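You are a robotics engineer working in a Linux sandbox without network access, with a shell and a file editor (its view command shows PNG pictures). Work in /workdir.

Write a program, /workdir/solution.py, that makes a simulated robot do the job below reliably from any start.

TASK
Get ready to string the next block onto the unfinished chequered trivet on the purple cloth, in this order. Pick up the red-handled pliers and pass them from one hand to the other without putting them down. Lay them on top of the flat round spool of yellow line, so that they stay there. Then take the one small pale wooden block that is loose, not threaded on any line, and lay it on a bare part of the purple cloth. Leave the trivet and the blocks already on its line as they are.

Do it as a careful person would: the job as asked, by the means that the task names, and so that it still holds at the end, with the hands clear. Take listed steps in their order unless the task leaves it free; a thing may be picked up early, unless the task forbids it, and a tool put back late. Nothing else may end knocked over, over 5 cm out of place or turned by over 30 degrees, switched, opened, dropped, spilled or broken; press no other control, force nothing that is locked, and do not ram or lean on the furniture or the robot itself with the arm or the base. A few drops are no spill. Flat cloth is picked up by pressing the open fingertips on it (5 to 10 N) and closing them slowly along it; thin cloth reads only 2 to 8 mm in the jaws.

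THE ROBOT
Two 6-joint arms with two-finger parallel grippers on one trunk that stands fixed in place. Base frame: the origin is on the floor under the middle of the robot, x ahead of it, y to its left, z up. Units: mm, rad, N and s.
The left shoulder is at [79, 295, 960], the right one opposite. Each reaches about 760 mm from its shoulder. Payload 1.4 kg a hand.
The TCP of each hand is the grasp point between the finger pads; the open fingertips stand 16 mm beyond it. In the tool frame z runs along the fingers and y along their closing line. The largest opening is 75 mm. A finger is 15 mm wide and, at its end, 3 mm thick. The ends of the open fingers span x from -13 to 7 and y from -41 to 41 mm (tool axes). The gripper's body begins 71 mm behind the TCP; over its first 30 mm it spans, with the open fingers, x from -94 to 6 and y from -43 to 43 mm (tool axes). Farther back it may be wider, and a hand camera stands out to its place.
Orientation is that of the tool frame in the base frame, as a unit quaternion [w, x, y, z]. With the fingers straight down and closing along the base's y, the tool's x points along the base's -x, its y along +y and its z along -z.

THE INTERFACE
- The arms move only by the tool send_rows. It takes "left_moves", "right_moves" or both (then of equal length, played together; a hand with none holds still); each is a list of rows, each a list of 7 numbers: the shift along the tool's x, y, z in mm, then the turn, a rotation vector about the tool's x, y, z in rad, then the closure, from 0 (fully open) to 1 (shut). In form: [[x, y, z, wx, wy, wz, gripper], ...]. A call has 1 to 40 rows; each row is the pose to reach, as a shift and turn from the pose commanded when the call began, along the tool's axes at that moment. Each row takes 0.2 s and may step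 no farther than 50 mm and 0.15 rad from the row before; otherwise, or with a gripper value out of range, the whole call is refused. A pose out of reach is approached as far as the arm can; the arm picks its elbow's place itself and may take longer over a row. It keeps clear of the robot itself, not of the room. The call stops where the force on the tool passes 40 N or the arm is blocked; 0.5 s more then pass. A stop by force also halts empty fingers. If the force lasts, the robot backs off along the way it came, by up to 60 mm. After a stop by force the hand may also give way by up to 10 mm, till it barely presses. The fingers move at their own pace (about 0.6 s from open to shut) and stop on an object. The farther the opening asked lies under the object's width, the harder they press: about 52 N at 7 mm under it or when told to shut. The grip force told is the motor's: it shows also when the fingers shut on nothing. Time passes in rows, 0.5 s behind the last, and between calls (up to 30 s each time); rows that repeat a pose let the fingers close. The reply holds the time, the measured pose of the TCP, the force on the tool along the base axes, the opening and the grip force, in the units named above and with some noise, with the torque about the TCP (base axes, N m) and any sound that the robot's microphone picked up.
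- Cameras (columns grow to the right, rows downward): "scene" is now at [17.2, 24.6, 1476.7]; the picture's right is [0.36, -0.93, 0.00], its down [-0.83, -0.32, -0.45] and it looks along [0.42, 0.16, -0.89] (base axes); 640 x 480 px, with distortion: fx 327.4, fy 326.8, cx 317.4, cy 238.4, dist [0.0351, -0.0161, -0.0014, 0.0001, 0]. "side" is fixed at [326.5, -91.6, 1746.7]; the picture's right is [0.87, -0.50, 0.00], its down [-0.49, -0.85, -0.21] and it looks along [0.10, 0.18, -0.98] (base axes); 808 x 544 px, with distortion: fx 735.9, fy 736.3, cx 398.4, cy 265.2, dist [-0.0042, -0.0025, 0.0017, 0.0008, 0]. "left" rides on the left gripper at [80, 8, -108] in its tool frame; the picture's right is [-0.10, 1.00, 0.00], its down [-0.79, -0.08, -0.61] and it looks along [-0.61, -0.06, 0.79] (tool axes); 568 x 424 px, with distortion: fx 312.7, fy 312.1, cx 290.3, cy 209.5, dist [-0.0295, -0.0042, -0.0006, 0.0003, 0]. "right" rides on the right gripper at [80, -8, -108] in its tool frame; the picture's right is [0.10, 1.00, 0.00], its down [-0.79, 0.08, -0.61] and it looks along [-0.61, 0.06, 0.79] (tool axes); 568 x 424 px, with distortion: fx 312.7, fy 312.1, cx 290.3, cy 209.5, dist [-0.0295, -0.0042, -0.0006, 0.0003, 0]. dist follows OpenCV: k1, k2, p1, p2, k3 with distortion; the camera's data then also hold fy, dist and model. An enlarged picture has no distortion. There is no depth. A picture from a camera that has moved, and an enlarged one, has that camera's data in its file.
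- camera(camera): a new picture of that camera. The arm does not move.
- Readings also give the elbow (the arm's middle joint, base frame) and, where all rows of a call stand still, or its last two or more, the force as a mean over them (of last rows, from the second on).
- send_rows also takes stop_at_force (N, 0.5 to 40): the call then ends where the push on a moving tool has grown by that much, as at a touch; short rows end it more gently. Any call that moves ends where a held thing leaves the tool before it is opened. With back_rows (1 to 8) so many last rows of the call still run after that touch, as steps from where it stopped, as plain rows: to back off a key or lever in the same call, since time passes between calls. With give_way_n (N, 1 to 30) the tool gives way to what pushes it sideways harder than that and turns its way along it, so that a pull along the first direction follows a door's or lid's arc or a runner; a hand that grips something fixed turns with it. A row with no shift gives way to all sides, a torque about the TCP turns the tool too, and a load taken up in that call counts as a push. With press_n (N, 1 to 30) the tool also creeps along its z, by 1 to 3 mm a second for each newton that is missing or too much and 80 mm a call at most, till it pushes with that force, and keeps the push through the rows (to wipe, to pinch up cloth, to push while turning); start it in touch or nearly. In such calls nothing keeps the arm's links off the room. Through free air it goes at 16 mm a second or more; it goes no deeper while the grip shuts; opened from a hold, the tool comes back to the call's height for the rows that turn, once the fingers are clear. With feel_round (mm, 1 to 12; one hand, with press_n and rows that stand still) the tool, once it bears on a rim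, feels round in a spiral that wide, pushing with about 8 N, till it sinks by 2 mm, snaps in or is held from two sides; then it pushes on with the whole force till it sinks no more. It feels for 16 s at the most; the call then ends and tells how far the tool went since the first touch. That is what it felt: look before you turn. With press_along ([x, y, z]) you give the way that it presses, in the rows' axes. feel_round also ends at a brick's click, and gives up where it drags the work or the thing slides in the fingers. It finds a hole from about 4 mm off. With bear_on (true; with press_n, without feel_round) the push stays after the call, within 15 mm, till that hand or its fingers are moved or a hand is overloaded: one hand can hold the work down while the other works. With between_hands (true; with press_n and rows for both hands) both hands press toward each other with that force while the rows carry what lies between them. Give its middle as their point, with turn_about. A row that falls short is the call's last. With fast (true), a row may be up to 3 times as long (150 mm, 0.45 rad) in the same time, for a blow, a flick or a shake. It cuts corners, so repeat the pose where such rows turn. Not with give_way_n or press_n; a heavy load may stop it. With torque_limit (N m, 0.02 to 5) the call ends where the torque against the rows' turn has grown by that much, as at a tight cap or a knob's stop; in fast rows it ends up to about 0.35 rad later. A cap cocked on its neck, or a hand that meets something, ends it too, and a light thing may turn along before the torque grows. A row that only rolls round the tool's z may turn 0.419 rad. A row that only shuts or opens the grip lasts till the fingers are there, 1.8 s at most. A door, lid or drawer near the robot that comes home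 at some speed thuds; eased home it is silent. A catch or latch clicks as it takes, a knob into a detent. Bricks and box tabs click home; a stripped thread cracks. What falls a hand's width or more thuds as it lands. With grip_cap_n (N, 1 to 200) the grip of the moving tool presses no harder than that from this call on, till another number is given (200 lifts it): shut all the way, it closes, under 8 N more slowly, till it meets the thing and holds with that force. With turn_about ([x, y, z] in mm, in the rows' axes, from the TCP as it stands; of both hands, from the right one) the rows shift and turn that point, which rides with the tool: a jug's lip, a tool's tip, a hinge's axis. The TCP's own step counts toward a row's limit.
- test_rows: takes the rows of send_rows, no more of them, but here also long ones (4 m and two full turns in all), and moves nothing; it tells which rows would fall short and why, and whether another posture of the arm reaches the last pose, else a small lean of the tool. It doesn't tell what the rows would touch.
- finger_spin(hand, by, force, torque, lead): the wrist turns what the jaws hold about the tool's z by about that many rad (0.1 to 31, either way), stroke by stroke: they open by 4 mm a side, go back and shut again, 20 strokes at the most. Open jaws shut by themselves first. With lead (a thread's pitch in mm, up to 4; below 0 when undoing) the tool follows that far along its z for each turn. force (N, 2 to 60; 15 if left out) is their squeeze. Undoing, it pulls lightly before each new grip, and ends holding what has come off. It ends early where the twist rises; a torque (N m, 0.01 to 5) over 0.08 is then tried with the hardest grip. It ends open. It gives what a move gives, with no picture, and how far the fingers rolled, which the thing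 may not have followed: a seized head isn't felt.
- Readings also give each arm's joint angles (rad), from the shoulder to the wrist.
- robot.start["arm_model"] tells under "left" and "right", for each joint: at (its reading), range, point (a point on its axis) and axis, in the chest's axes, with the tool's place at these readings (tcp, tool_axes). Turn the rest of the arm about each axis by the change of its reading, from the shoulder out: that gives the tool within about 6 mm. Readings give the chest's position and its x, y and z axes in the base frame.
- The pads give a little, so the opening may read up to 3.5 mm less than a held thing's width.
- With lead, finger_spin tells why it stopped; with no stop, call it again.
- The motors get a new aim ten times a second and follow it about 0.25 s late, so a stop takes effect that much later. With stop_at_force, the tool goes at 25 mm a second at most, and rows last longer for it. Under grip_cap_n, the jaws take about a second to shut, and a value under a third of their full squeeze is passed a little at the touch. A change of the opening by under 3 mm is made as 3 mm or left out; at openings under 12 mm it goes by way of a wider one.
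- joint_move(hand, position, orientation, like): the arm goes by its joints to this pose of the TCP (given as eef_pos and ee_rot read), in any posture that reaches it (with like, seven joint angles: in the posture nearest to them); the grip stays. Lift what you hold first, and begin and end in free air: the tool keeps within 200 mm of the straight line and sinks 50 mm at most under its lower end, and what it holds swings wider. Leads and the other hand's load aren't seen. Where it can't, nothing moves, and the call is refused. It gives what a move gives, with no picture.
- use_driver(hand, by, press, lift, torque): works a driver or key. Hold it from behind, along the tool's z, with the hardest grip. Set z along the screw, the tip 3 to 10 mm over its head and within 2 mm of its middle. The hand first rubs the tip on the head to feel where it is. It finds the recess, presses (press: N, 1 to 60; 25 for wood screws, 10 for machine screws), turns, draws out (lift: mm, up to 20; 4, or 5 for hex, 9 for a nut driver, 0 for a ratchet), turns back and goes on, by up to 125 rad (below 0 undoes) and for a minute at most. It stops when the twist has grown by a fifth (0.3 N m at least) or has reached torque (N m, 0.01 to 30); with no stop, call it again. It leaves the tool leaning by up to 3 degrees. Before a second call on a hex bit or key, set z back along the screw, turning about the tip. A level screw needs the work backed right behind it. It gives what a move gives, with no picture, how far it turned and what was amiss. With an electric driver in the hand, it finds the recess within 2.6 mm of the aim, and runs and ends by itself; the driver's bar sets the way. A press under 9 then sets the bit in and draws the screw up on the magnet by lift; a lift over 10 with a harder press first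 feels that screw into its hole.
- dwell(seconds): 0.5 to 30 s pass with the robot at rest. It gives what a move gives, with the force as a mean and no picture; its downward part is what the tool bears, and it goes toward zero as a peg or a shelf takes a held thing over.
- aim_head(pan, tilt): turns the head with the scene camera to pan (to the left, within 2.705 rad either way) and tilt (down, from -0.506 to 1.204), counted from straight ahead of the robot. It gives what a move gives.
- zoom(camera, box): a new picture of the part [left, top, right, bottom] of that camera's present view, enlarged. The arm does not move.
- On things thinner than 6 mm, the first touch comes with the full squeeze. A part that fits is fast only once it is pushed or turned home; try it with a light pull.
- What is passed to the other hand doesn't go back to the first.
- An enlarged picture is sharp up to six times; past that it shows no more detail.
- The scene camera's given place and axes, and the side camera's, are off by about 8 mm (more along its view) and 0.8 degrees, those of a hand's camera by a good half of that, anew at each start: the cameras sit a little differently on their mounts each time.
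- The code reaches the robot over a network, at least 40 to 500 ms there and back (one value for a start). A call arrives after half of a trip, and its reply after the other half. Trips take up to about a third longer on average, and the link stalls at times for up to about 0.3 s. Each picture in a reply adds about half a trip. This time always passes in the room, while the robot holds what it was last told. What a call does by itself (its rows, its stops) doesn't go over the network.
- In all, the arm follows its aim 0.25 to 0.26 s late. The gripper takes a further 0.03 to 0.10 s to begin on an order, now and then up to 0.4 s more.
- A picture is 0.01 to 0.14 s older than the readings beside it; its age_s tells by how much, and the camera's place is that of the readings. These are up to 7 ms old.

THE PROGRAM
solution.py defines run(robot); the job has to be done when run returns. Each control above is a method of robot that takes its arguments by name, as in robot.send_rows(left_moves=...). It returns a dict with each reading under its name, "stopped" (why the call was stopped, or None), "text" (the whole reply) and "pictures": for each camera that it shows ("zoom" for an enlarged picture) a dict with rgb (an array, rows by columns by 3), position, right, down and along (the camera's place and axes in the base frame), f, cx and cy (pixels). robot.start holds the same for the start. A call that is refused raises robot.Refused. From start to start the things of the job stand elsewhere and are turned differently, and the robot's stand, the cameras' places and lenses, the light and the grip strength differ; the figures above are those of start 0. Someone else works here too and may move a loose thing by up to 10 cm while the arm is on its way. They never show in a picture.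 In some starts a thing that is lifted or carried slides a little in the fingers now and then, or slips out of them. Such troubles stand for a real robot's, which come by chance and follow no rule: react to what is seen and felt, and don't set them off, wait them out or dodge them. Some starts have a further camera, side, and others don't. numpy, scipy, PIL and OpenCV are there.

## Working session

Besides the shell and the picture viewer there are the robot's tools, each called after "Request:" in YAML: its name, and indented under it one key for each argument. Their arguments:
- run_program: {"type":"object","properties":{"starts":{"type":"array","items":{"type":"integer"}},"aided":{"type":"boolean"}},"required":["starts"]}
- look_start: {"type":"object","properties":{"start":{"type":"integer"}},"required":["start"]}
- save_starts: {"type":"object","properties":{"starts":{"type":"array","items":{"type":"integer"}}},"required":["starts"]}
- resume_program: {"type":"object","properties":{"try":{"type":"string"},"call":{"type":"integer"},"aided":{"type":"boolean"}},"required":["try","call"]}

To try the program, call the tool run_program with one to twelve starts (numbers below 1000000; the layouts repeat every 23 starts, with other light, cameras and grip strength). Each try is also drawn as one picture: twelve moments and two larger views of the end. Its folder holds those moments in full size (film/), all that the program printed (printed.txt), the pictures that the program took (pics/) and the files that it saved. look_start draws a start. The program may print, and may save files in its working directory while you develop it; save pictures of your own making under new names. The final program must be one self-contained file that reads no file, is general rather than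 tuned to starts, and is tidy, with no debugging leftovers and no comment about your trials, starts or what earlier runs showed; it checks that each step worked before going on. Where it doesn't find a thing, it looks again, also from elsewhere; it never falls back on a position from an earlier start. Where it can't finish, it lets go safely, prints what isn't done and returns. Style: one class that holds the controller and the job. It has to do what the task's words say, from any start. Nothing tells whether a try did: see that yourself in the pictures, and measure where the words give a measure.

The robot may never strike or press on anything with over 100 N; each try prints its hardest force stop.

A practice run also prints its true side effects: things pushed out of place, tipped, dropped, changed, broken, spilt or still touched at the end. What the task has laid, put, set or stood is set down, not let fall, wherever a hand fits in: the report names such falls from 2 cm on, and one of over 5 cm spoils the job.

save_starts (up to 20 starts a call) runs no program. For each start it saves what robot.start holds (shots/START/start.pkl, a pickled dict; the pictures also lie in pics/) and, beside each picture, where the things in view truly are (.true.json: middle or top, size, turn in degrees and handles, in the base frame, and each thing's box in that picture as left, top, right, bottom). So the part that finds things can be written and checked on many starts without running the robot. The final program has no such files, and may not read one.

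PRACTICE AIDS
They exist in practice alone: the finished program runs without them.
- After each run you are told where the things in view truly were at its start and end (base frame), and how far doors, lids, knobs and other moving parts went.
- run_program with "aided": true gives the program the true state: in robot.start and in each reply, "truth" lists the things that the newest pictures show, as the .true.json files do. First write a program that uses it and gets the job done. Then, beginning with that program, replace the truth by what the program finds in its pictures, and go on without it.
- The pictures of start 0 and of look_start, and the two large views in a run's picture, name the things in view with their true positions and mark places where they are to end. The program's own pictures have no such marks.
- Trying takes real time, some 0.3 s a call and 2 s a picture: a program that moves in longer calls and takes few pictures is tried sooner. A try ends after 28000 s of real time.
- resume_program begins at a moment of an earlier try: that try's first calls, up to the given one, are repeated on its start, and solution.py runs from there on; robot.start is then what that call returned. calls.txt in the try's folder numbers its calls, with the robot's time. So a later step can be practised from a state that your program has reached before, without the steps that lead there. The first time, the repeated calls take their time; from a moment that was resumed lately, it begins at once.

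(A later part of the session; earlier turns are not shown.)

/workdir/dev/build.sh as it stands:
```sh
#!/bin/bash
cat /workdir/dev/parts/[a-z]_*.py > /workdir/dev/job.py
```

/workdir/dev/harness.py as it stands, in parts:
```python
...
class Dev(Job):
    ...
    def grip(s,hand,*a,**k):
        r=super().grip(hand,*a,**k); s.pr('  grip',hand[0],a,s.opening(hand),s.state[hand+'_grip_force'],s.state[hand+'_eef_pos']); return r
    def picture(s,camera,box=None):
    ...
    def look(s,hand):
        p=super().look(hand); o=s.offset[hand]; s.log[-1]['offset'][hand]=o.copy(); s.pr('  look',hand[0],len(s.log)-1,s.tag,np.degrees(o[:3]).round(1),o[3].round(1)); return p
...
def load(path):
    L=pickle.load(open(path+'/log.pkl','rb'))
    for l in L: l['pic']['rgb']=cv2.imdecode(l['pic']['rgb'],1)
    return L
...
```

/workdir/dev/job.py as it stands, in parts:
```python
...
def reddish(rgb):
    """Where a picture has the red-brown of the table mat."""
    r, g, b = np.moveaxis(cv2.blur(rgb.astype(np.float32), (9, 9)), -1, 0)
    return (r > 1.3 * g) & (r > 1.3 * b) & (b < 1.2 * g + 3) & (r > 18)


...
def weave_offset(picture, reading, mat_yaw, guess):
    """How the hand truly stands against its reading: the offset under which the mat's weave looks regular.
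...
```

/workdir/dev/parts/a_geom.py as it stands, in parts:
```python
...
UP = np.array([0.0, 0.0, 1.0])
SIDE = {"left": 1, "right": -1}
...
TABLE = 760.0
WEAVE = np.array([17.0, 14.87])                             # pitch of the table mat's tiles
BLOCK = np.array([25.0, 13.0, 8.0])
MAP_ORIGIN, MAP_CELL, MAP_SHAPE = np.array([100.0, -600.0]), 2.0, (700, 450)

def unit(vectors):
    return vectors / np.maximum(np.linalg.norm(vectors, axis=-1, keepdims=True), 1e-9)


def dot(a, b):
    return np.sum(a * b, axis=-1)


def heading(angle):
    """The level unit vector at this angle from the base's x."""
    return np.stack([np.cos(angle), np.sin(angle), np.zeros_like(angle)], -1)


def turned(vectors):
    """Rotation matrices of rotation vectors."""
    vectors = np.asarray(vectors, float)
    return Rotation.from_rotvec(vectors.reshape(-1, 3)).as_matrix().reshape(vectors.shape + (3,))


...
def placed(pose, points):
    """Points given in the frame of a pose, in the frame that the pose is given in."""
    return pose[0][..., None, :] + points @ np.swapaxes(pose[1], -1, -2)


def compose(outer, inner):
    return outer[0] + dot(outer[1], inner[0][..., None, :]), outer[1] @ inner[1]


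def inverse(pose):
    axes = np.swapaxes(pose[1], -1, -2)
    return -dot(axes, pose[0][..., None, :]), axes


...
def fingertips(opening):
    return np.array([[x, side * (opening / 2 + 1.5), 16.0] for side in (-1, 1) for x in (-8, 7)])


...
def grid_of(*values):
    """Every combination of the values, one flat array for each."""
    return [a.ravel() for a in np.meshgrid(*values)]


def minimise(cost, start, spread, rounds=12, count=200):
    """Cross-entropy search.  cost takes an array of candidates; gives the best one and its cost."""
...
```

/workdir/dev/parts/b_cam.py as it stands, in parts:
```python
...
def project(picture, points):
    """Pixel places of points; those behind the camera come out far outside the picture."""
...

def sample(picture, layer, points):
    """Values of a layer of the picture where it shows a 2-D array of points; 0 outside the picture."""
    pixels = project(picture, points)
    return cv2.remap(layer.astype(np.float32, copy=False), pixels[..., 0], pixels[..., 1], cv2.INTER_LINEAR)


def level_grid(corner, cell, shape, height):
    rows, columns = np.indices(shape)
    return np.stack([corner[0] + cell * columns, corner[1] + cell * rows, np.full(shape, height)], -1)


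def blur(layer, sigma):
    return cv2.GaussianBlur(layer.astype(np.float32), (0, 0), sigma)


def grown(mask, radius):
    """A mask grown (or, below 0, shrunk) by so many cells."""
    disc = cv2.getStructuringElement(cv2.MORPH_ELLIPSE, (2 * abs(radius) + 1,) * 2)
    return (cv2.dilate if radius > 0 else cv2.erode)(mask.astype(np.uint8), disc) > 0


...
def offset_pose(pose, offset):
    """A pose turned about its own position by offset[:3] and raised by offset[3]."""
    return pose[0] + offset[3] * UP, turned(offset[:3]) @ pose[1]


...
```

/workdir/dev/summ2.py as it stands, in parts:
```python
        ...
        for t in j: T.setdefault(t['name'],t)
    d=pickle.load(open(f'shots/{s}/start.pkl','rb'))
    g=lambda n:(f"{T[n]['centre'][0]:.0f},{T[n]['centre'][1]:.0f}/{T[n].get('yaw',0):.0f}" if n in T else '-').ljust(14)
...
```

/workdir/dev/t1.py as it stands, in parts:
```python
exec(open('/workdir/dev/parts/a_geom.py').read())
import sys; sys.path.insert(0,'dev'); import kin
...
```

View /workdir/dev/m1.png

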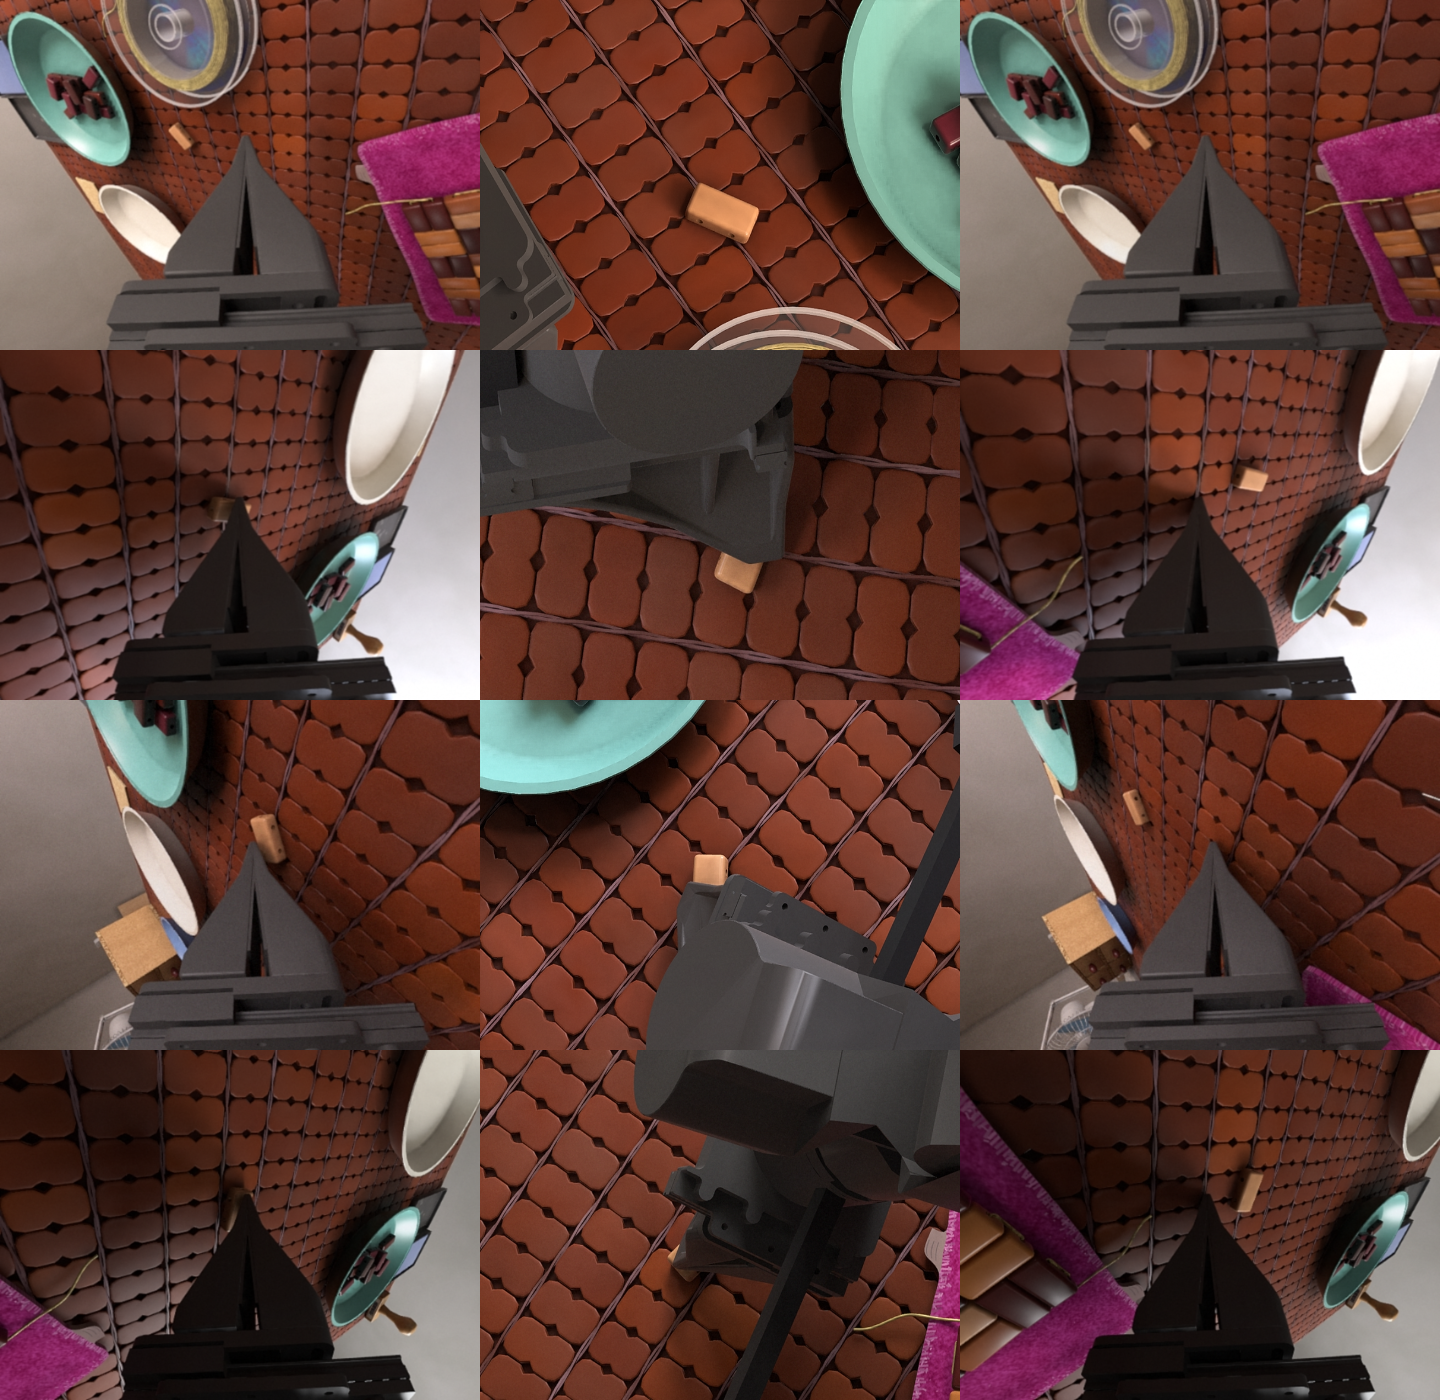

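```bash
cd /workdir; cat > dev/t4.py <<'E'
import sys; sys.path.insert(0,'dev')
from harness import *
import glob
ims=[]
old=pickle.load(open('runs/007_start0/log.pkl','rb'))
P=[]
for r in ('008_start14','009_start8','009_start18','009_start30','009_start3'):
    L=load('runs/'+r); P.append([l for l in L if l['tag']=='pliers hover'][0]['pic']['rgb'])
P.append(old[9]['pic']['rgb'])
for rgb in P:
    f=cv2.GaussianBlur(rgb.astype(np.float32),(0,0),1.2); r,g,b=np.moveaxis(f,-1,0)
    hue=np.arctan2(np.sqrt(3)*(g-b),2*r-g-b); sat=(r-np.minimum(g,b))/(r+6); m=reddish(rgb)
    print(np.degrees(np.percentile(hue[m],[5,25,50,75,95])).round(),np.percentile(sat[m],[5,50,95]),np.percentile(r[m],[5,50,95]))
    H=cv2.applyColorMap(np.clip((np.degrees(hue)+10)*255/40,0,255).astype(np.uint8),cv2.COLORMAP_TURBO); H[sat<.25]=0
    ims.append(np.vstack([cv2.resize(x,(320,240)) for x in (rgb[...,::-1],H,cv2.cvtColor(np.clip(sat*300,0,255).astype(np.uint8),8))]))
cv2.imwrite('dev/m1.png',np.hstack(ims))
E
python dev/t4.py
```

```text
[ 4. 10. 11. 12. 14.] [0.32 0.61 0.7 ] [ 24.64  85.5  128.52]
[ 5. 10. 11. 12. 15.] [0.26 0.54 0.68] [ 22.21  76.27 128.32]
[ 2.  9. 10. 11. 13.] [0.29 0.54 0.63] [ 30.78  90.48 124.94]
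[ 2.  8. 10. 11. 13.] [0.3  0.63 0.72] [18.6  52.54 93.82]
[ 2. 11. 12. 13. 14.] [0.31 0.6  0.67] [26.54 62.06 86.03]
[-5. -1.  2.  3.  8.] [0.21 0.34 0.69] [19.15 24.14 71.53]
```

View /workdir/dev/m1.png

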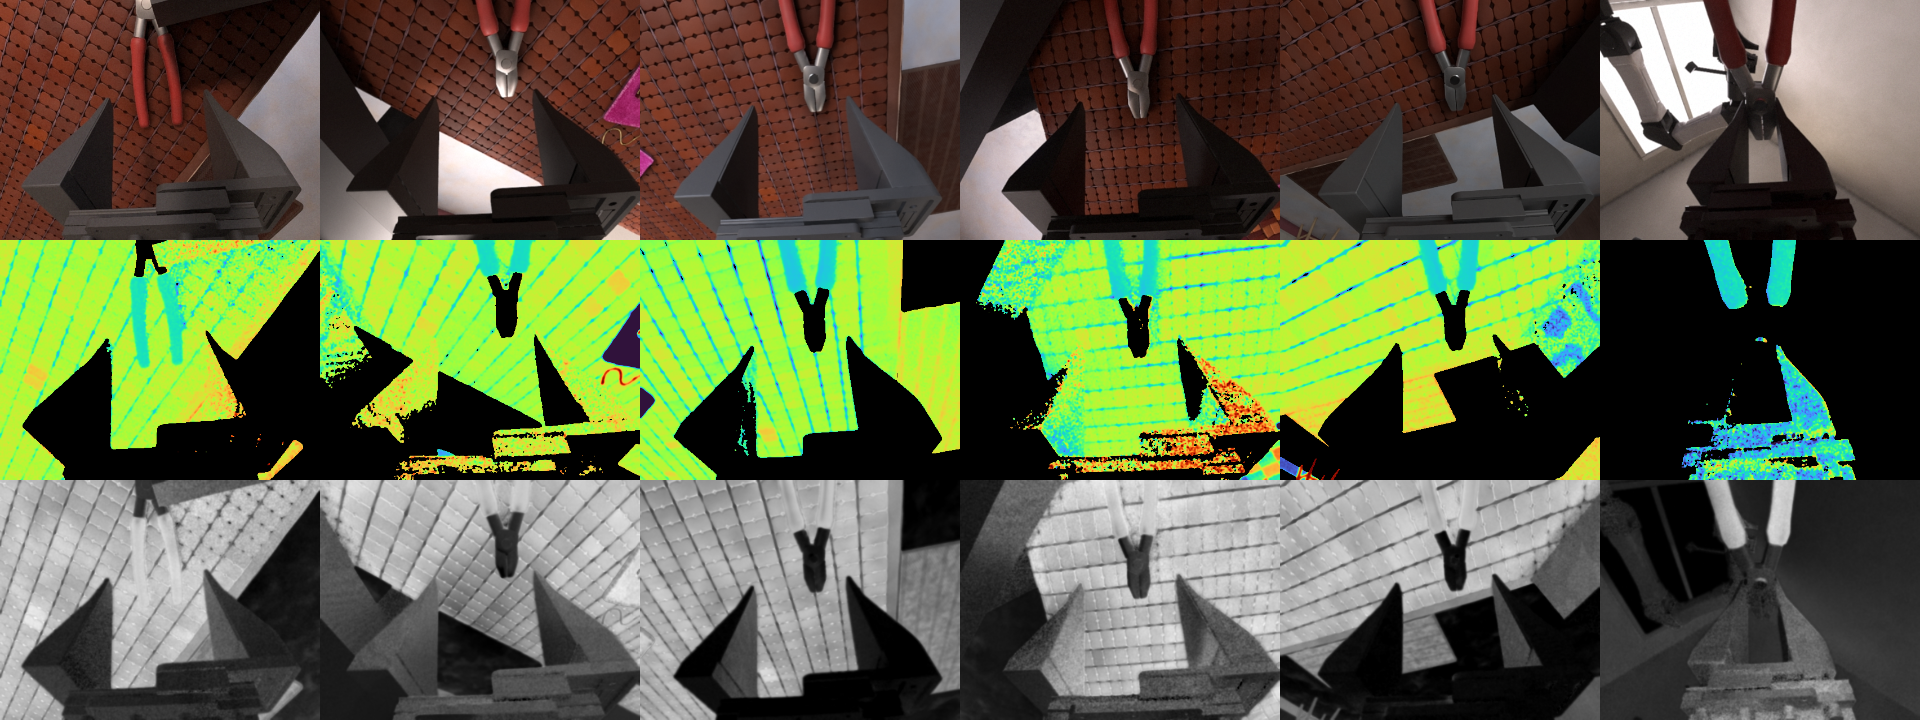

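```bash
cd /workdir/dev/parts; cat > c_see.py <<'E'


def ramp(value, low, high):
    return np.clip((value - low) / (high - low), 0, 1)


def tints(rgb):
    """Hue in degrees, saturation and chroma."""
    r, g, b = np.moveaxis(blur(rgb, 0.9), -1, 0)
    top = np.maximum(r, np.maximum(g, b))
    chroma = top - np.minimum(r, np.minimum(g, b))
    return np.degrees(np.arctan2(np.sqrt(3) * (g - b), 2 * r - g - b)), chroma / (top + 6), chroma


def hue_of_mat(rgb, default):
    hue, saturation, chroma = tints(rgb)
    mat = reddish(rgb) & (saturation > 0.4) & (chroma > 20)
    return float(np.median(hue[mat])) if mat.mean() > 0.08 else default


def colour_layers(rgb, mat_hue):
    """For each stuff that matters, how much each pixel looks like it (0 to 1); hues count from the mat's."""
    hue, saturation, chroma = tints(rgb)
    hue, lit = hue - mat_hue, ramp(chroma, 5, 14)
    return {"handle": ramp(hue, -3, -6) * ramp(hue, -24, -17) * ramp(saturation, 0.35, 0.52) * lit,
            "steel": ramp(saturation, 0.45, 0.25),
            "wood": ramp(hue, 4.5, 9) * ramp(hue, 32, 24) * ramp(saturation, 0.12, 0.25) * lit,
            "line": ramp(hue, 20, 29) * ramp(hue, 70, 55) * ramp(saturation, 0.1, 0.25) * lit,
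            "cloth": ramp(hue, -20, -30) * ramp(hue, -85, -70) * ramp(saturation, 0.25, 0.4) * lit,
            "mat": ramp(np.abs(hue), 13, 8) * ramp(saturation, 0.2, 0.35),
            "dull": -np.log(chroma + 4) / 1.5}


def edge(layer, points, outward, radius=0.0, half_height=0.0):
    """Samples of a thing's outline: which layer it stands out in, and how its rim is rounded and how high."""
    points = np.asarray(points, float)
    return layer, points, np.broadcast_to(outward, points.shape), np.reshape(radius, (-1, 1)), half_height


def polygon_edge(layer, corners, spacing, **rim):
    """The outline of a level polygon whose corners go anticlockwise."""
    points, outward = [], []
    for a, b in zip(corners, np.roll(corners, -1, 0)):
        count = max(round(np.linalg.norm(b - a) / spacing), 1)
        points += [a + (b - a) * (i + 0.5) / count for i in range(count)]
        outward += [unit(np.cross(b - a, UP))] * count
    return edge(layer, points, np.array(outward), **rim)


def pliers_outline():
    """Pliers with x towards the nose and the origin where the hands take their weight."""
    u = np.arange(-78, 17, 4.0)
    v, radius = (np.interp(u, HANDLE[:, 0], HANDLE[:, i]) for i in (1, 2))
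    parts = []
    for side in (-1, 1):
        spine = np.stack([u, side * v, 0 * u], 1)
        parts += [edge("handle", spine, [0, out, 0], radius) for out in (-1, 1)]
        for (end, middle, _), out in ((HANDLE[0], -1), (HANDLE[-1], 1)):
            parts.append(edge("handle", [[end - 3 * out, side * middle + d, 0] for d in (-3, -1, 1, 3)], [out, 0, 0], 3))
    head = np.vstack([HEAD * [1, -1, 1], HEAD[::-1]])
    return parts + [polygon_edge("steel", head, 4, half_height=4)]


def block_outline(width, height):
    corners = np.array([[1, 1, 0], [-1, 1, 0], [-1, -1, 0], [1, -1, 0]]) * [BLOCK[0] / 2 - 1, width / 2 - 1, 0]
    return [polygon_edge("wood", corners, 1.5, radius=1, half_height=height / 2 - 1)]


def spool_outline():
    """The ring of line, from the middle of the spool's top."""
    out = heading(np.arange(48) * np.pi / 24)
    return [edge("line", 44 * out - 11 * UP, out, half_height=8), edge("line", 33 * out - 3 * UP, -out)]


def finger_outline(opening):
    """The fingertips as the hand's camera sees them (tool frame)."""
    share = np.linspace(0.1, 1, 12)[:, None]
    parts = []
    for side in (-1, 1):
        root = np.array([0, side * opening / 2, 0])
        inner = [-8, 0, 16] + share * np.array([-24, 0, -31])
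        outer = ([7, 3, 16] + share * np.array([0, 8, -26])) * [1, side, 1]
        parts += [edge("dull", root + inner, [0, -side, 0]), edge("dull", root + outer, [0, side, 0]),
                  edge("dull", root + [[7, side * y, 16] for y in np.linspace(1, 2, 6)], [0.8, 0, 0.6])]
    return parts


def outline_match(picture, outline, poses, margin):
    """For each pose and sample, how much more the stuff shows just inside the outline than outside; NaN if hidden."""
    matches = []
    for layer, points, outward, radius, half_height in outline:
        points, outward = placed(poses, points), placed((0 * poses[0], poses[1]), outward)
        sight, top = unit(points - picture["pose"][0]), poses[1][:, None, :, 2]
        outward = unit(outward - dot(outward, sight)[..., None] * sight)
        points = points + radius * outward + half_height * np.tanh(20 * dot(outward, top))[..., None] * top
        inside, outside = (sample(picture, picture["layers"][layer], points + way * margin * outward, np.nan)
                           for way in (-1, 1))
        matches.append(inside - outside)
    return np.hstack(matches)


def fit_outline(picture, outline, guess, spread, margins=(3.0, 1.2)):
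    """Fits an outline to a picture near a guessed pose.

    spread holds how far the guess may be off: shifts along and turns about the thing's own axes.  Gives the
    pose, how well the part of the outline that is in view matches (0 to 1), and the share that is in view.
    """
    def poses(steps):
        return compose(guess, ((steps * spread)[..., :3], turned((steps * spread)[..., 3:])))

    best, width = np.zeros(6), 1.0
    for margin in margins:
        def cost(steps):
            return 0.004 * dot(steps, steps) - np.nan_to_num(outline_match(picture, outline, poses(steps), margin)).mean(1)

        best, width = minimise(cost, best, width)[0], 0.25
    match = outline_match(picture, outline, poses(best[None]), 2.0)[0]
    seen = np.isfinite(match)
    return poses(best), match[seen].sum() / max(seen.sum(), 1), seen.mean()


def find_outline(picture, outline, height, where, anchors, yaws, margins=(3.0, 1.2)):
    """Finds a lying thing anywhere that the map layer `where` allows; gives what fit_outline gives.

    anchors are points of the thing that show its first layer: they are tried on the spots that show it best.
    """
    grid = level_grid(MAP_ORIGIN, MAP_CELL, MAP_SHAPE, height)
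    shown = blur(np.nan_to_num(sample(picture, picture["layers"][outline[0][0]], grid)), 3 / MAP_CELL) * where
    spots = []
    while len(spots) < 40 and shown.max() > 0.3:
        row, column = np.unravel_index(shown.argmax(), MAP_SHAPE)
        spots.append(grid[row, column])
        cv2.circle(shown, (int(column), int(row)), round(9 / MAP_CELL), 0, -1)
    if not spots:
        return None, 0.0, 0.0
    spot, anchor, yaw = grid_of(range(len(spots)), range(len(anchors)), yaws)
    axes = turned(yaw[:, None] * UP)
    positions = np.array(spots)[spot] - dot(axes, np.array(anchors, float)[anchor, None])
    coarse = [(part[0], part[1][::2], part[2][::2], part[3][::2], part[4]) for part in outline]
    scores = np.nan_to_num(outline_match(picture, coarse, (positions, axes), 1.5 * margins[0])).mean(1)
    fits = []
    for _ in range(3):
        i = scores.argmax()
        fits.append(fit_outline(picture, outline, (positions[i], axes[i]), [6, 6, 0, 0, 0, yaws[1] - yaws[0]], margins))
        scores[np.linalg.norm(positions - positions[i], axis=1) < 15] = -1
    return max(fits, key=lambda fit: fit[1] * fit[2])


def gripper_mask(picture, opening):
    """Where a hand picture (posed in the tool frame) shows the gripper itself."""
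    mask = np.zeros(picture["rgb"].shape[:2], np.uint8)
    tip = [(-8, 0, 16), (7, 0, 16), (7, 3, 16), (-8, 3, 16)]
    waist = [(-36, 0, -20), (8, 0, -20), (8, 16, -20), (-36, 10, -20)]
    root = [(-50, 0, -38), (-91, 0, -52), (-91, 10, -52), (9, 0, -55), (9, 34, -50), (9, 34, -70)]
    pieces = [(np.array(piece) + [0, opening / 2, 0]) * [1, side, 1]
              for side in (-1, 1) for piece in (tip + waist, waist + root)]
    pieces.append(np.array([(x, y, z) for x in (-94, 8) for y in (-55, 55) for z in (-56, -85)]))
    for piece in pieces:
        cv2.fillConvexPoly(mask, cv2.convexHull(project(picture, piece).astype(np.int32)), 1)
    return grown(mask, 3)


def plan_view(pictures):
    """Pictures from one place, joined into one that looks straight down and lies on the map's cells."""
    grid = level_grid(MAP_ORIGIN, MAP_CELL, MAP_SHAPE, TABLE)
    rgb = np.zeros(MAP_SHAPE + (3,), np.float32)
    for picture in pictures:
        colours = sample(picture, picture["rgb"], grid, (np.nan,) * 3)
        rgb = np.where(np.isfinite(colours), colours, rgb)
    eye = pictures[0]["pose"][0]
    cx, cy = (eye[:2] - MAP_ORIGIN) / MAP_CELL
    return {"rgb": rgb, "pose": (eye, np.diag([1.0, 1, -1])), "f": (eye[2] - TABLE) / MAP_CELL, "cx": cx, "cy": cy}


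def weave_yaw(plan, mat):
    """The direction of the mat's longer pitch, from the two peaks in the spectrum of a plan view."""
    size = 1024
    brightness = np.log(plan["rgb"].sum(2) + 20)
    texture = np.clip(brightness - blur(brightness, 5), -0.3, 0.3) * blur(grown(mat, -8), 4)
    power = blur(np.abs(np.fft.fftshift(np.fft.fft2(texture, (size, size)))) ** 2, 1.5)
    yaws = np.radians(np.arange(0, 180, 0.2))
    peaks = size / 2 + heading(yaws + [[0], [np.pi / 2]]) * size * MAP_CELL / WEAVE[:, None, None]
    strength = cv2.remap(power, *np.moveaxis(peaks[..., :2], -1, 0).astype(np.float32), cv2.INTER_LINEAR)
    return yaws[strength.prod(0).argmax()]
E
python - <<'E'
s=open('b_cam.py').read()
s=s.replace('''def sample(picture, layer, points):
    """Values of a layer of the picture where it shows a 2-D array of points; 0 outside the picture."""
    pixels = project(picture, points)
    return cv2.remap(layer.astype(np.float32, copy=False), pixels[..., 0], pixels[..., 1], cv2.INTER_LINEAR)''','''def sample(picture, layer, points, outside=0.0):
    """Values of a layer of the picture where it shows a 2-D array of points."""
    return cv2.remap(layer.astype(np.float32, copy=False), project(picture, points), None, cv2.INTER_LINEAR,
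                     borderValue=outside)''')
open('b_cam.py','w').write(s)
s=open('a_geom.py').read()
s=s.replace("2.0, (700, 450)","1.5, (900, 600)").replace("MAP_ORIGIN, MAP_CELL,","""HANDLE = np.array([[-85, 20, 7], [-60, 20.7, 7.2], [-40, 20.5, 7.3], [-20, 19.5, 7.3], [0, 18, 7.3],
                   [12, 16.3, 8.2], [19, 15.2, 7.5]])       # along the pliers: place, offset and radius of a handle
HEAD = np.array([[38, 12, 0], [70, 12, 0], [89, 6, 0.0]])   # one side of the steel head
MAP_ORIGIN, MAP_CELL,""")
open('a_geom.py','w').write(s)
E
cd /workdir; dev/build.sh; cat >> dev/harness.py <<'E'
def prep(l,mount=np.zeros(3),frame='base',hue=None):
    """a logged hand picture as look() would give it"""
    h=l['cam']; p=dict(l['pic']); pos,ax=compose(inverse(l['reading'][h]),p['pose']); p['pose']=(pos+mount,ax)
    m=gripper_mask(p,l['opening'][h]); p['raw']=colour_layers(p['rgb'],hue or hue_of_mat(p['rgb'],11)); p['layers']={k:np.where(m,np.nan,v).astype(np.float32) for k,v in p['raw'].items()}; p['mask']=m
    if frame=='base': p['pose']=compose(offset_pose(l['reading'][h],l['offset'][h]),p['pose'])
    return p
def draw(p,outline,pose,im=None,s=1,col=(0,255,0)):
    if im is None: im=cv2.resize((255*(p['rgb'][...,::-1]/255.)**.75).astype(np.uint8),None,fx=s,fy=s,interpolation=cv2.INTER_CUBIC)
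    poses=(pose[0][None],pose[1][None])
    for layer,points,outward,radius,hh in outline:
        points,outward=placed(poses,points),placed((0*poses[0],poses[1]),outward); sight,top=unit(points-p['pose'][0]),poses[1][:,None,:,2]
        outward=unit(outward-dot(outward,sight)[...,None]*sight); points=points+radius*outward+hh*np.tanh(20*dot(outward,top))[...,None]*top
        for u in project(p,points)[0]: cv2.circle(im,tuple(int(round(v)) for v in (u+.5)*s-.5),1,col,-1)
    return im
def sheet(ims,n,path='/workdir/dev/m1.png'):
    h=max(i.shape[0] for i in ims); w=max(i.shape[1] for i in ims); ims=[np.pad(i,((0,h-i.shape[0]),(0,w-i.shape[1]),(0,0))) for i in ims]
    while len(ims)%n: ims.append(ims[0]*0)
    cv2.imwrite(path,np.vstack([np.hstack(ims[i:i+n]) for i in range(0,len(ims),n)]))
RUNS=['008_start7','008_start14','008_start15','009_start8','009_start18','009_start30','009_start3']
E
cat > dev/t5.py <<'E'
import sys; sys.path.insert(0,'dev')
from harness import *
ims=[]; ID=(np.zeros(3),np.eye(3))
for r in RUNS:
    L=load('runs/'+r)
    for h in SIDE:
        out=[]
        for l in L:
            if l['cam']==h and l['opening'][h]>40 and l['tag'] in('search','pliers hover','pliers low','spool','cloth'):
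                p=prep(l,frame='tool'); p['layers']=p['raw']; o=finger_outline(l['opening'][h])
                pose,m,s=fit_outline(p,o,ID,[4,4,4,0,0,0],(2,0.7)); out.append('%s %.2f'%(str(pose[0].round(1)),m))
                if len(out)==1 and len(ims)<8: ims.append(draw(p,o,pose,s=2)[250:550,280:880])
        print(r[4:],h[0],' | '.join(out[:5]))
sheet(ims,2)
E
python dev/t5.py
```

```text
start7 l [ 5.   5.9 -7.7] 0.57 | [  7.8   7.5 -10.4] 0.66 | [ 5.1  5.5 -6.2] 0.52 | [  7.8   7.3 -11.6] 0.62 | [  7.6   7.2 -12.1] 0.67
start7 r [-2.  -1.6 -0.9] 0.73 | [-4.  -0.2  2.1] 0.68
start14 l [ 2.7 -5.3 -9.9] 0.83 | [ 2.9 -5.8 -9.4] 0.72 | [  2.8  -6.1 -10.4] 0.68 | [ 4.5 -4.1 -6.1] 0.69 | [ 5.2 -4.  -5.7] 0.66
start14 r [-4.6  1.5  3.7] 0.85 | [-6.6  1.7 -1.3] 0.96
start15 l [ 6.5  2.5 -6.1] 0.51 | [ 7.   2.7 -8.2] 0.66 | [ 7.3  3.8 -7.9] 0.61 | [ 4.6  2.5 -4.7] 0.54 | [ 4.6  2.3 -4.6] 0.51
start15 r 
start8 l [  6.6   1.2 -11.9] 0.63 | [ 4.7  0.7 -6.2] 0.57 | [  5.7   0.3 -14.8] 0.57 | [ 8.2  0.4 -9.6] 0.61 | [  6.5   1.6 -12.6] 0.73
start8 r [ 1.9 -4.  -7.9] 0.68 | [-0.2 -3.  -4.7] 0.65
start18 l [ -3.6  -2.4 -12.1] 0.80 | [-1.8 -3.  -6.8] 0.82 | [-0.9 -2.7 -7.3] 0.76 | [ -4.2  -2.  -12.1] 0.93 | [ -4.1  -2.1 -11.4] 0.87
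start18 r [ 3.6  3.5 -8.1] 0.70 | [ 3.1  3.4 -8.4] 0.87
start30 l [ 1.2  5.3 -6.7] 0.65 | [ 2.6  5.8 -6.4] 0.62 | [ 2.8  5.2 -6.3] 0.49 | [ -0.8   5.7 -11.9] 0.78 | [ 1.8  5.4 -7.2] 0.71
start30 r [-0.6  2.5 -6.8] 0.75 | [-1.5  3.4 -5.5] 0.83
start3 l [ -0.2   1.7 -12. ] 0.93 | [ 0.2  1.9 -4.8] 0.57 | [ 0.6  2.6 -6. ] 0.69 | [ -0.3   1.  -12.6] 0.82 | [ 1.8  1.5 -7.1] 0.73
start3 r [ 0.9 -2.9 -0.1] 0.87 | [-1.4 -3.3 -5. ] 0.91
```

View /workdir/dev/m1.png

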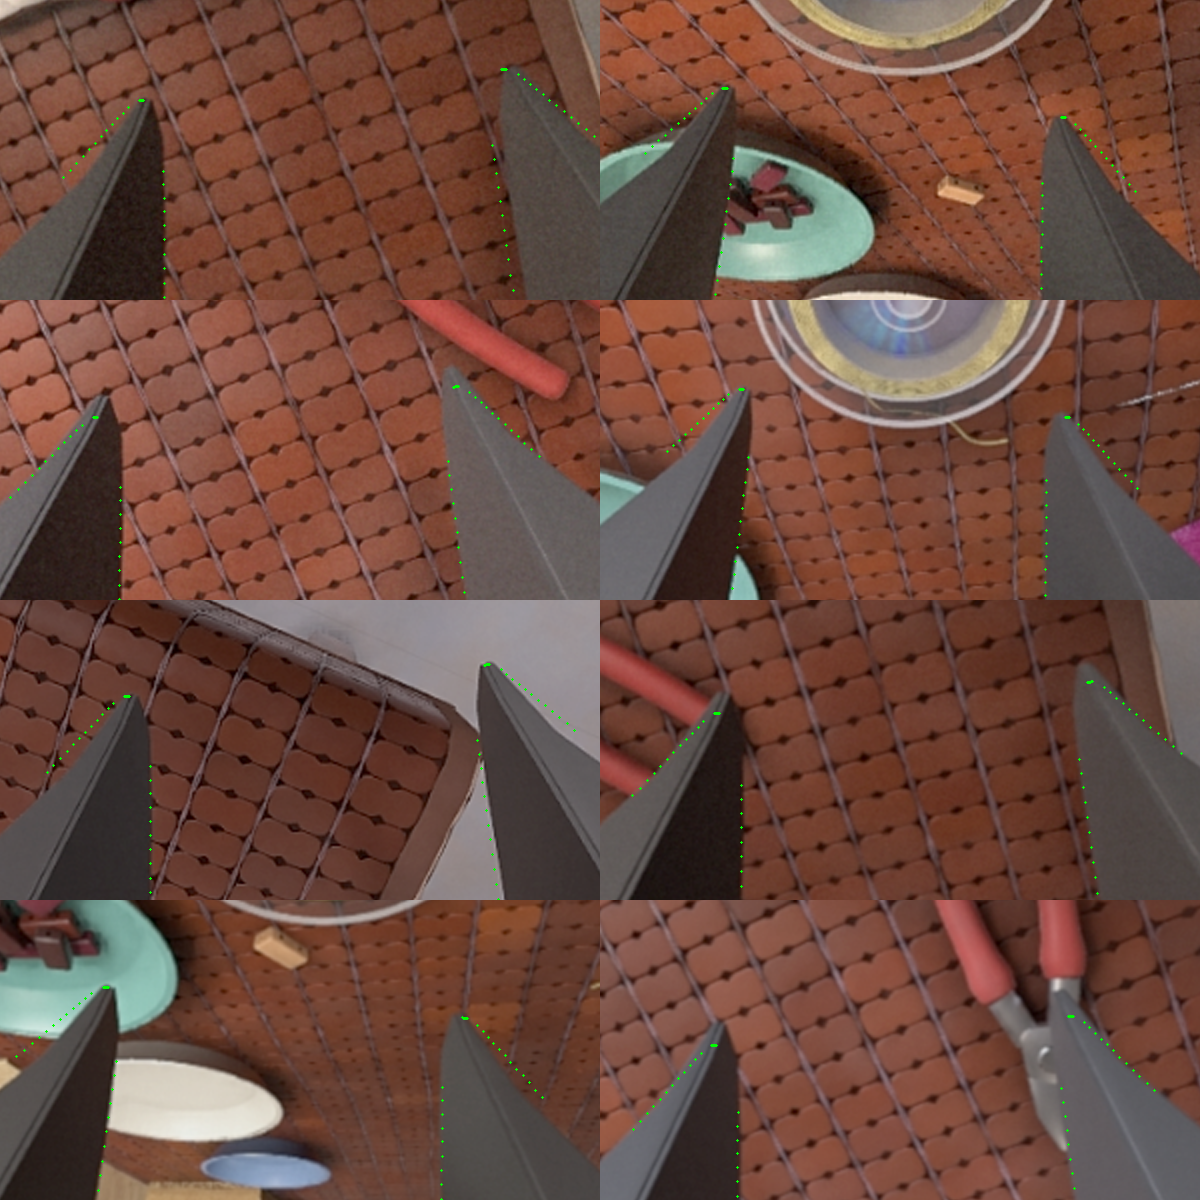

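```bash
cd /workdir; sed -i 's|"dull": -np.log(chroma + 4) / 1.5}|"dull": -np.log(blur(rgb, 0.9).max(2) + 3 * chroma + 5) / 1.2}|' dev/parts/c_see.py; dev/build.sh; cat > dev/t6.py <<'E'
import sys; sys.path.insert(0,'dev')
from harness import *
ID=(np.zeros(3),np.eye(3)); P=[]
for s in range(40):
    st=pickle.load(open(f'shots/{s}/start.pkl','rb'))
    for h in SIDE:
        p=dict(st['pictures'][h]); w,x,y,z=st[h+'_ee_rot']; rd=(np.array(st[h+'_eef_pos']),Rotation.from_quat([x,y,z,w]).as_matrix())
        p['pose']=compose(inverse(rd),(np.array(p['position']),np.stack([p['right'],p['down'],p['along']],1))); p['layers']={'dull':colour_layers(p['rgb'],11)['dull']}; P.append(p)
print(P[0]['pose'][0],P[1]['pose'][0],np.std([p['pose'][0] for p in P[::2]],0))
# inner edge: (x,z) on the pad's plane; outer edge: (y,z) on x=7; tip
inner=np.array([[-8,0,16],[-14,0,8],[-20,0,1],[-26,0,-7],[-32,0,-15],[-38,0,-22.]]); outer=np.array([[7,3,13],[7,3.8,8],[7,4.8,2],[7,6,-4],[7,7.5,-10],[7,10,-17.]]); tip=np.array([[7,1.5,16.]]); 
def model():
    parts=[]
    for side in(-1,1):
        f=lambda a:(a+[0,37.5,0])*[1,side,1]
        parts+=[edge('dull',f(np.repeat(inner,1,0)),[0,-side,0]),edge('dull',f(outer),[0,side,0]),edge('dull',f(np.repeat(tip,4,0)),[.8,0,.6])]
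    return parts
for it in range(4):
    o=model(); F=[fit_outline(p,o,ID,[4,4,4,0,0,0],(2,0.7)) for p in P]; S=np.array([f[0][0] for f in F]); M=np.array([f[1] for f in F]); good=M>np.percentile(M,25)
    print(it,'mean',S[good].mean(0),'sd',S[good].std(0),'match',np.percentile(M,[5,50,95]),'L',S[::2][good[::2]].mean(0),'R',S[1::2][good[1::2]].mean(0))
    offs=np.arange(-3,3.01,.1)
    for arr,dirn in((inner,np.array([-.8,0,.6])),(outer,np.array([0,1.,0])),(tip,np.array([.8,0,.6]))):
        for k in range(len(arr)):
            prof=0
            for p,s in zip(np.array(P)[good],S[good]):
                for side in(-1,1):
                    X=(arr[k]+[0,37.5,0]+offs[:,None]*dirn*(3 if arr is inner else 1))*[1,side,1]+s; prof=prof+sample(p,p['layers']['dull'],X[None])[0]
            g=-np.gradient(prof); w=np.maximum(g-.5*g.max(),0); arr[k]+=dirn*(3 if arr is inner else 1)*(w@offs/w.sum())*(1 if it else .7)
    m=S[good].mean(0)*[1,0,1]; 
    print('inner',inner[:,[0,2]].round(1).tolist(),'outer',outer[:,1:].round(1).tolist(),'tip',tip.round(1))
ims=[draw(P[i],model(),F[i][0],s=2)[250:550,280:880] for i in (0,5,22,41)]; sheet(ims,2)
E
python dev/t6.py
```

```text
[  80.17    6.69 -108.52] [  79.42   -7.71 -107.64] [0.86 0.81 0.27]
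0 mean [ 0.39 -0.28 -6.03] sd [3.77 3.14 4.24] match [0.89 1.2  1.35] L [ 0.68  0.11 -6.13] R [ 0.   -0.82 -5.89]
inner [[-7.7, 15.8], [-14.2, 8.2], [-19.8, 0.8], [-25.4, -7.4], [-31.1, -15.7], [-36.6, -23.1]] outer [[2.7, 13.0], [3.6, 8.0], [4.6, 2.0], [5.7, -4.0], [7.2, -10.0], [10.0, -17.0]] tip [[ 7.2  1.5 16.2]]
1 mean [ 0.32 -0.25 -5.82] sd [3.78 3.13 4.14] match [0.9  1.2  1.36] L [ 0.63  0.15 -5.95] R [-0.11 -0.8  -5.63]
inner [[-7.4, 15.5], [-14.1, 8.1], [-19.5, 0.7], [-25.0, -7.8], [-30.5, -16.1], [-35.6, -23.8]] outer [[2.6, 13.0], [3.5, 8.0], [4.5, 2.0], [5.6, -4.0], [7.0, -10.0], [9.9, -17.0]] tip [[ 7.3  1.5 16.3]]
2 mean [ 0.29 -0.28 -5.48] sd [3.72 3.13 4.04] match [0.91 1.21 1.37] L [ 0.54  0.16 -5.68] R [-0.06 -0.9  -5.2 ]
inner [[-7.1, 15.3], [-13.9, 7.9], [-19.3, 0.5], [-24.8, -7.9], [-30.2, -16.3], [-35.4, -24.0]] outer [[2.6, 13.0], [3.5, 8.0], [4.5, 2.0], [5.6, -4.0], [7.0, -10.0], [9.9, -17.0]] tip [[ 7.3  1.5 16.3]]
3 mean [ 0.14 -0.27 -5.12] sd [3.79 3.12 4.17] match [0.91 1.21 1.37] L [ 0.46  0.15 -5.45] R [-0.32 -0.86 -4.65]
inner [[-6.9, 15.2], [-13.7, 7.7], [-19.1, 0.4], [-24.6, -8.1], [-30.1, -16.4], [-35.2, -24.1]] outer [[2.6, 13.0], [3.5, 8.0], [4.6, 2.0], [5.7, -4.0], [7.0, -10.0], [9.9, -17.0]] tip [[ 7.3  1.5 16.2]]
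```

View /workdir/dev/m1.png

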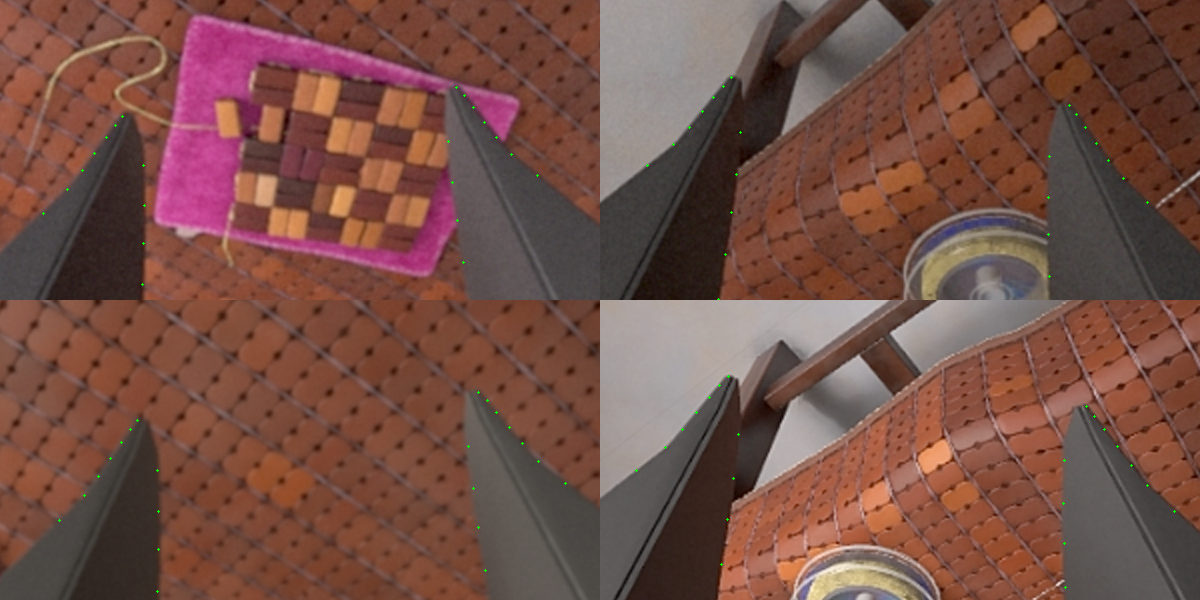

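```bash
cd /workdir; python - <<'E'
s=open('dev/parts/c_see.py').read()
a=s.index('def finger_outline'); b=s.index('def outline_match')
s=s[:a]+'''def finger_outline():
    """The wide-open fingertips as the hand's camera sees them (tool frame)."""
    inner = [[x, 37.5, z] for x, z in ((-7, 10), (-14, 2.5), (-19, -5), (-24.5, -13.5), (-30, -22), (-35, -29.5))]
    outer = [[7.2, y, z] for y, z in ((40.1, 7.5), (41, 2.5), (42, -3.5), (43.1, -9.5), (44.5, -15.5), (47.4, -22.5))]
    parts = ((inner, [0, -1, 0]), (outer, [0, 1, 0]), ([[7.5, 39, 10.8]] * 4, [0.8, 0, 0.6]))
    return [edge("dull", np.multiply(points, [1, side, 1]), np.multiply(outward, [1, side, 1]))
            for side in (-1, 1) for points, outward in parts]


'''+s[b:]
open('dev/parts/c_see.py','w').write(s)
E
dev/build.sh; cat > dev/t7.py <<'E'
import sys; sys.path.insert(0,'dev')
from harness import *
ID=(np.zeros(3),np.eye(3))
for r in ('004_start0','004_start1','007_start0'):
  L=pickle.load(open(f'runs/{r}/log.pkl','rb')); M={}
  for h in SIDE:
    S=[];rows=[]
    for l in L:
        if l['cam']!=h: continue
        p=dict(l['pic']); st=l['st']; w,x,y,z=st[h+'_ee_rot']; rd=(np.array(st[h+'_eef_pos']),Rotation.from_quat([x,y,z,w]).as_matrix())
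        p['pose']=compose(inverse(rd),(np.array(p['position']),np.stack([p['right'],p['down'],p['along']],1))); p['layers']=colour_layers(p['rgb'],11)
        if st[h+'_opening']>74 and len(S)<10:
            f=fit_outline(p,finger_outline(),ID,[4,4,4,0,0,0],(2,.7)); S.append([*f[0][0],f[1]])
        if rd[0][2]<783: rows.append((l['tag'],p,rd))
    S=np.array(S); m=np.median(S,0); print(r,h,m,'sd',S.std(0),'min',S[:,3].min())
    for tag,p,rd in rows:
        p['pose']=(p['pose'][0]-m[:3],p['pose'][1]); o=weave_offset(p,rd,np.pi/4,np.zeros(4)); print('    ',tag,rd[0][2],'lowest tip',placed(offset_pose(rd,o),fingertips(75))[:,2].min().round(1),np.degrees(o[:3]).round(1))
E
python dev/t7.py
```

```text
004_start0 left [-2.46 -3.91  4.81  1.04] sd [0.57 0.46 0.43 0.07] min 0.8541022539138794
     z779 782.5 lowest tip 765.1 [-0.9  1.  -1.4]
     z776 780.5 lowest tip 763.3 [-0.9  1.  -1.4]
     z773 778.0 lowest tip 760.6 [-0.8  1.1 -1.3]
     z770 776.1 lowest tip 759.2 [-0.9  1.  -1.3]
     z767 775.9 lowest tip 759.2 [-0.9  1.  -1.3]
     z764 775.7 lowest tip 759.1 [-0.9  1.  -1.3]
     z761 775.4 lowest tip 759.2 [-0.8  1.  -1.2]
004_start0 right [4.23 1.28 1.06 0.98] sd [0.31 0.38 0.27 0.09] min 0.872740626335144
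004_start1 left [ 0.95 -0.66  7.46  1.1 ] sd [0.41 0.34 0.72 0.08] min 0.8491994142532349
     z776 780.5 lowest tip 763.6 [-0.5 -1.2 -0.4]
     z773 777.5 lowest tip 760.4 [-0.5 -1.2 -0.5]
     z770 775.8 lowest tip 758.8 [-0.5 -1.2 -0.5]
     z767 775.6 lowest tip 758.8 [-0.4 -1.2 -0.4]
     z764 775.4 lowest tip 758.7 [-0.5 -1.3 -0.5]
     z761 775.3 lowest tip 758.8 [-0.5 -1.2 -0.5]
004_start1 right [-0.27  1.13  5.26  1.05] sd [0.52 0.21 0.38 0.12] min 0.8707484006881714
007_start0 left [-3.2  -3.94  4.69  1.04] sd [0.56 0.22 0.35 0.1 ] min 0.979985773563385
     gripped 776.3 lowest tip 760.5 [-0.5  1.1 -1.1]
007_start0 right [4.26 1.2  0.79 0.88] sd [0.93 0.06 0.71 0.1 ] min 0.6621128916740417
```

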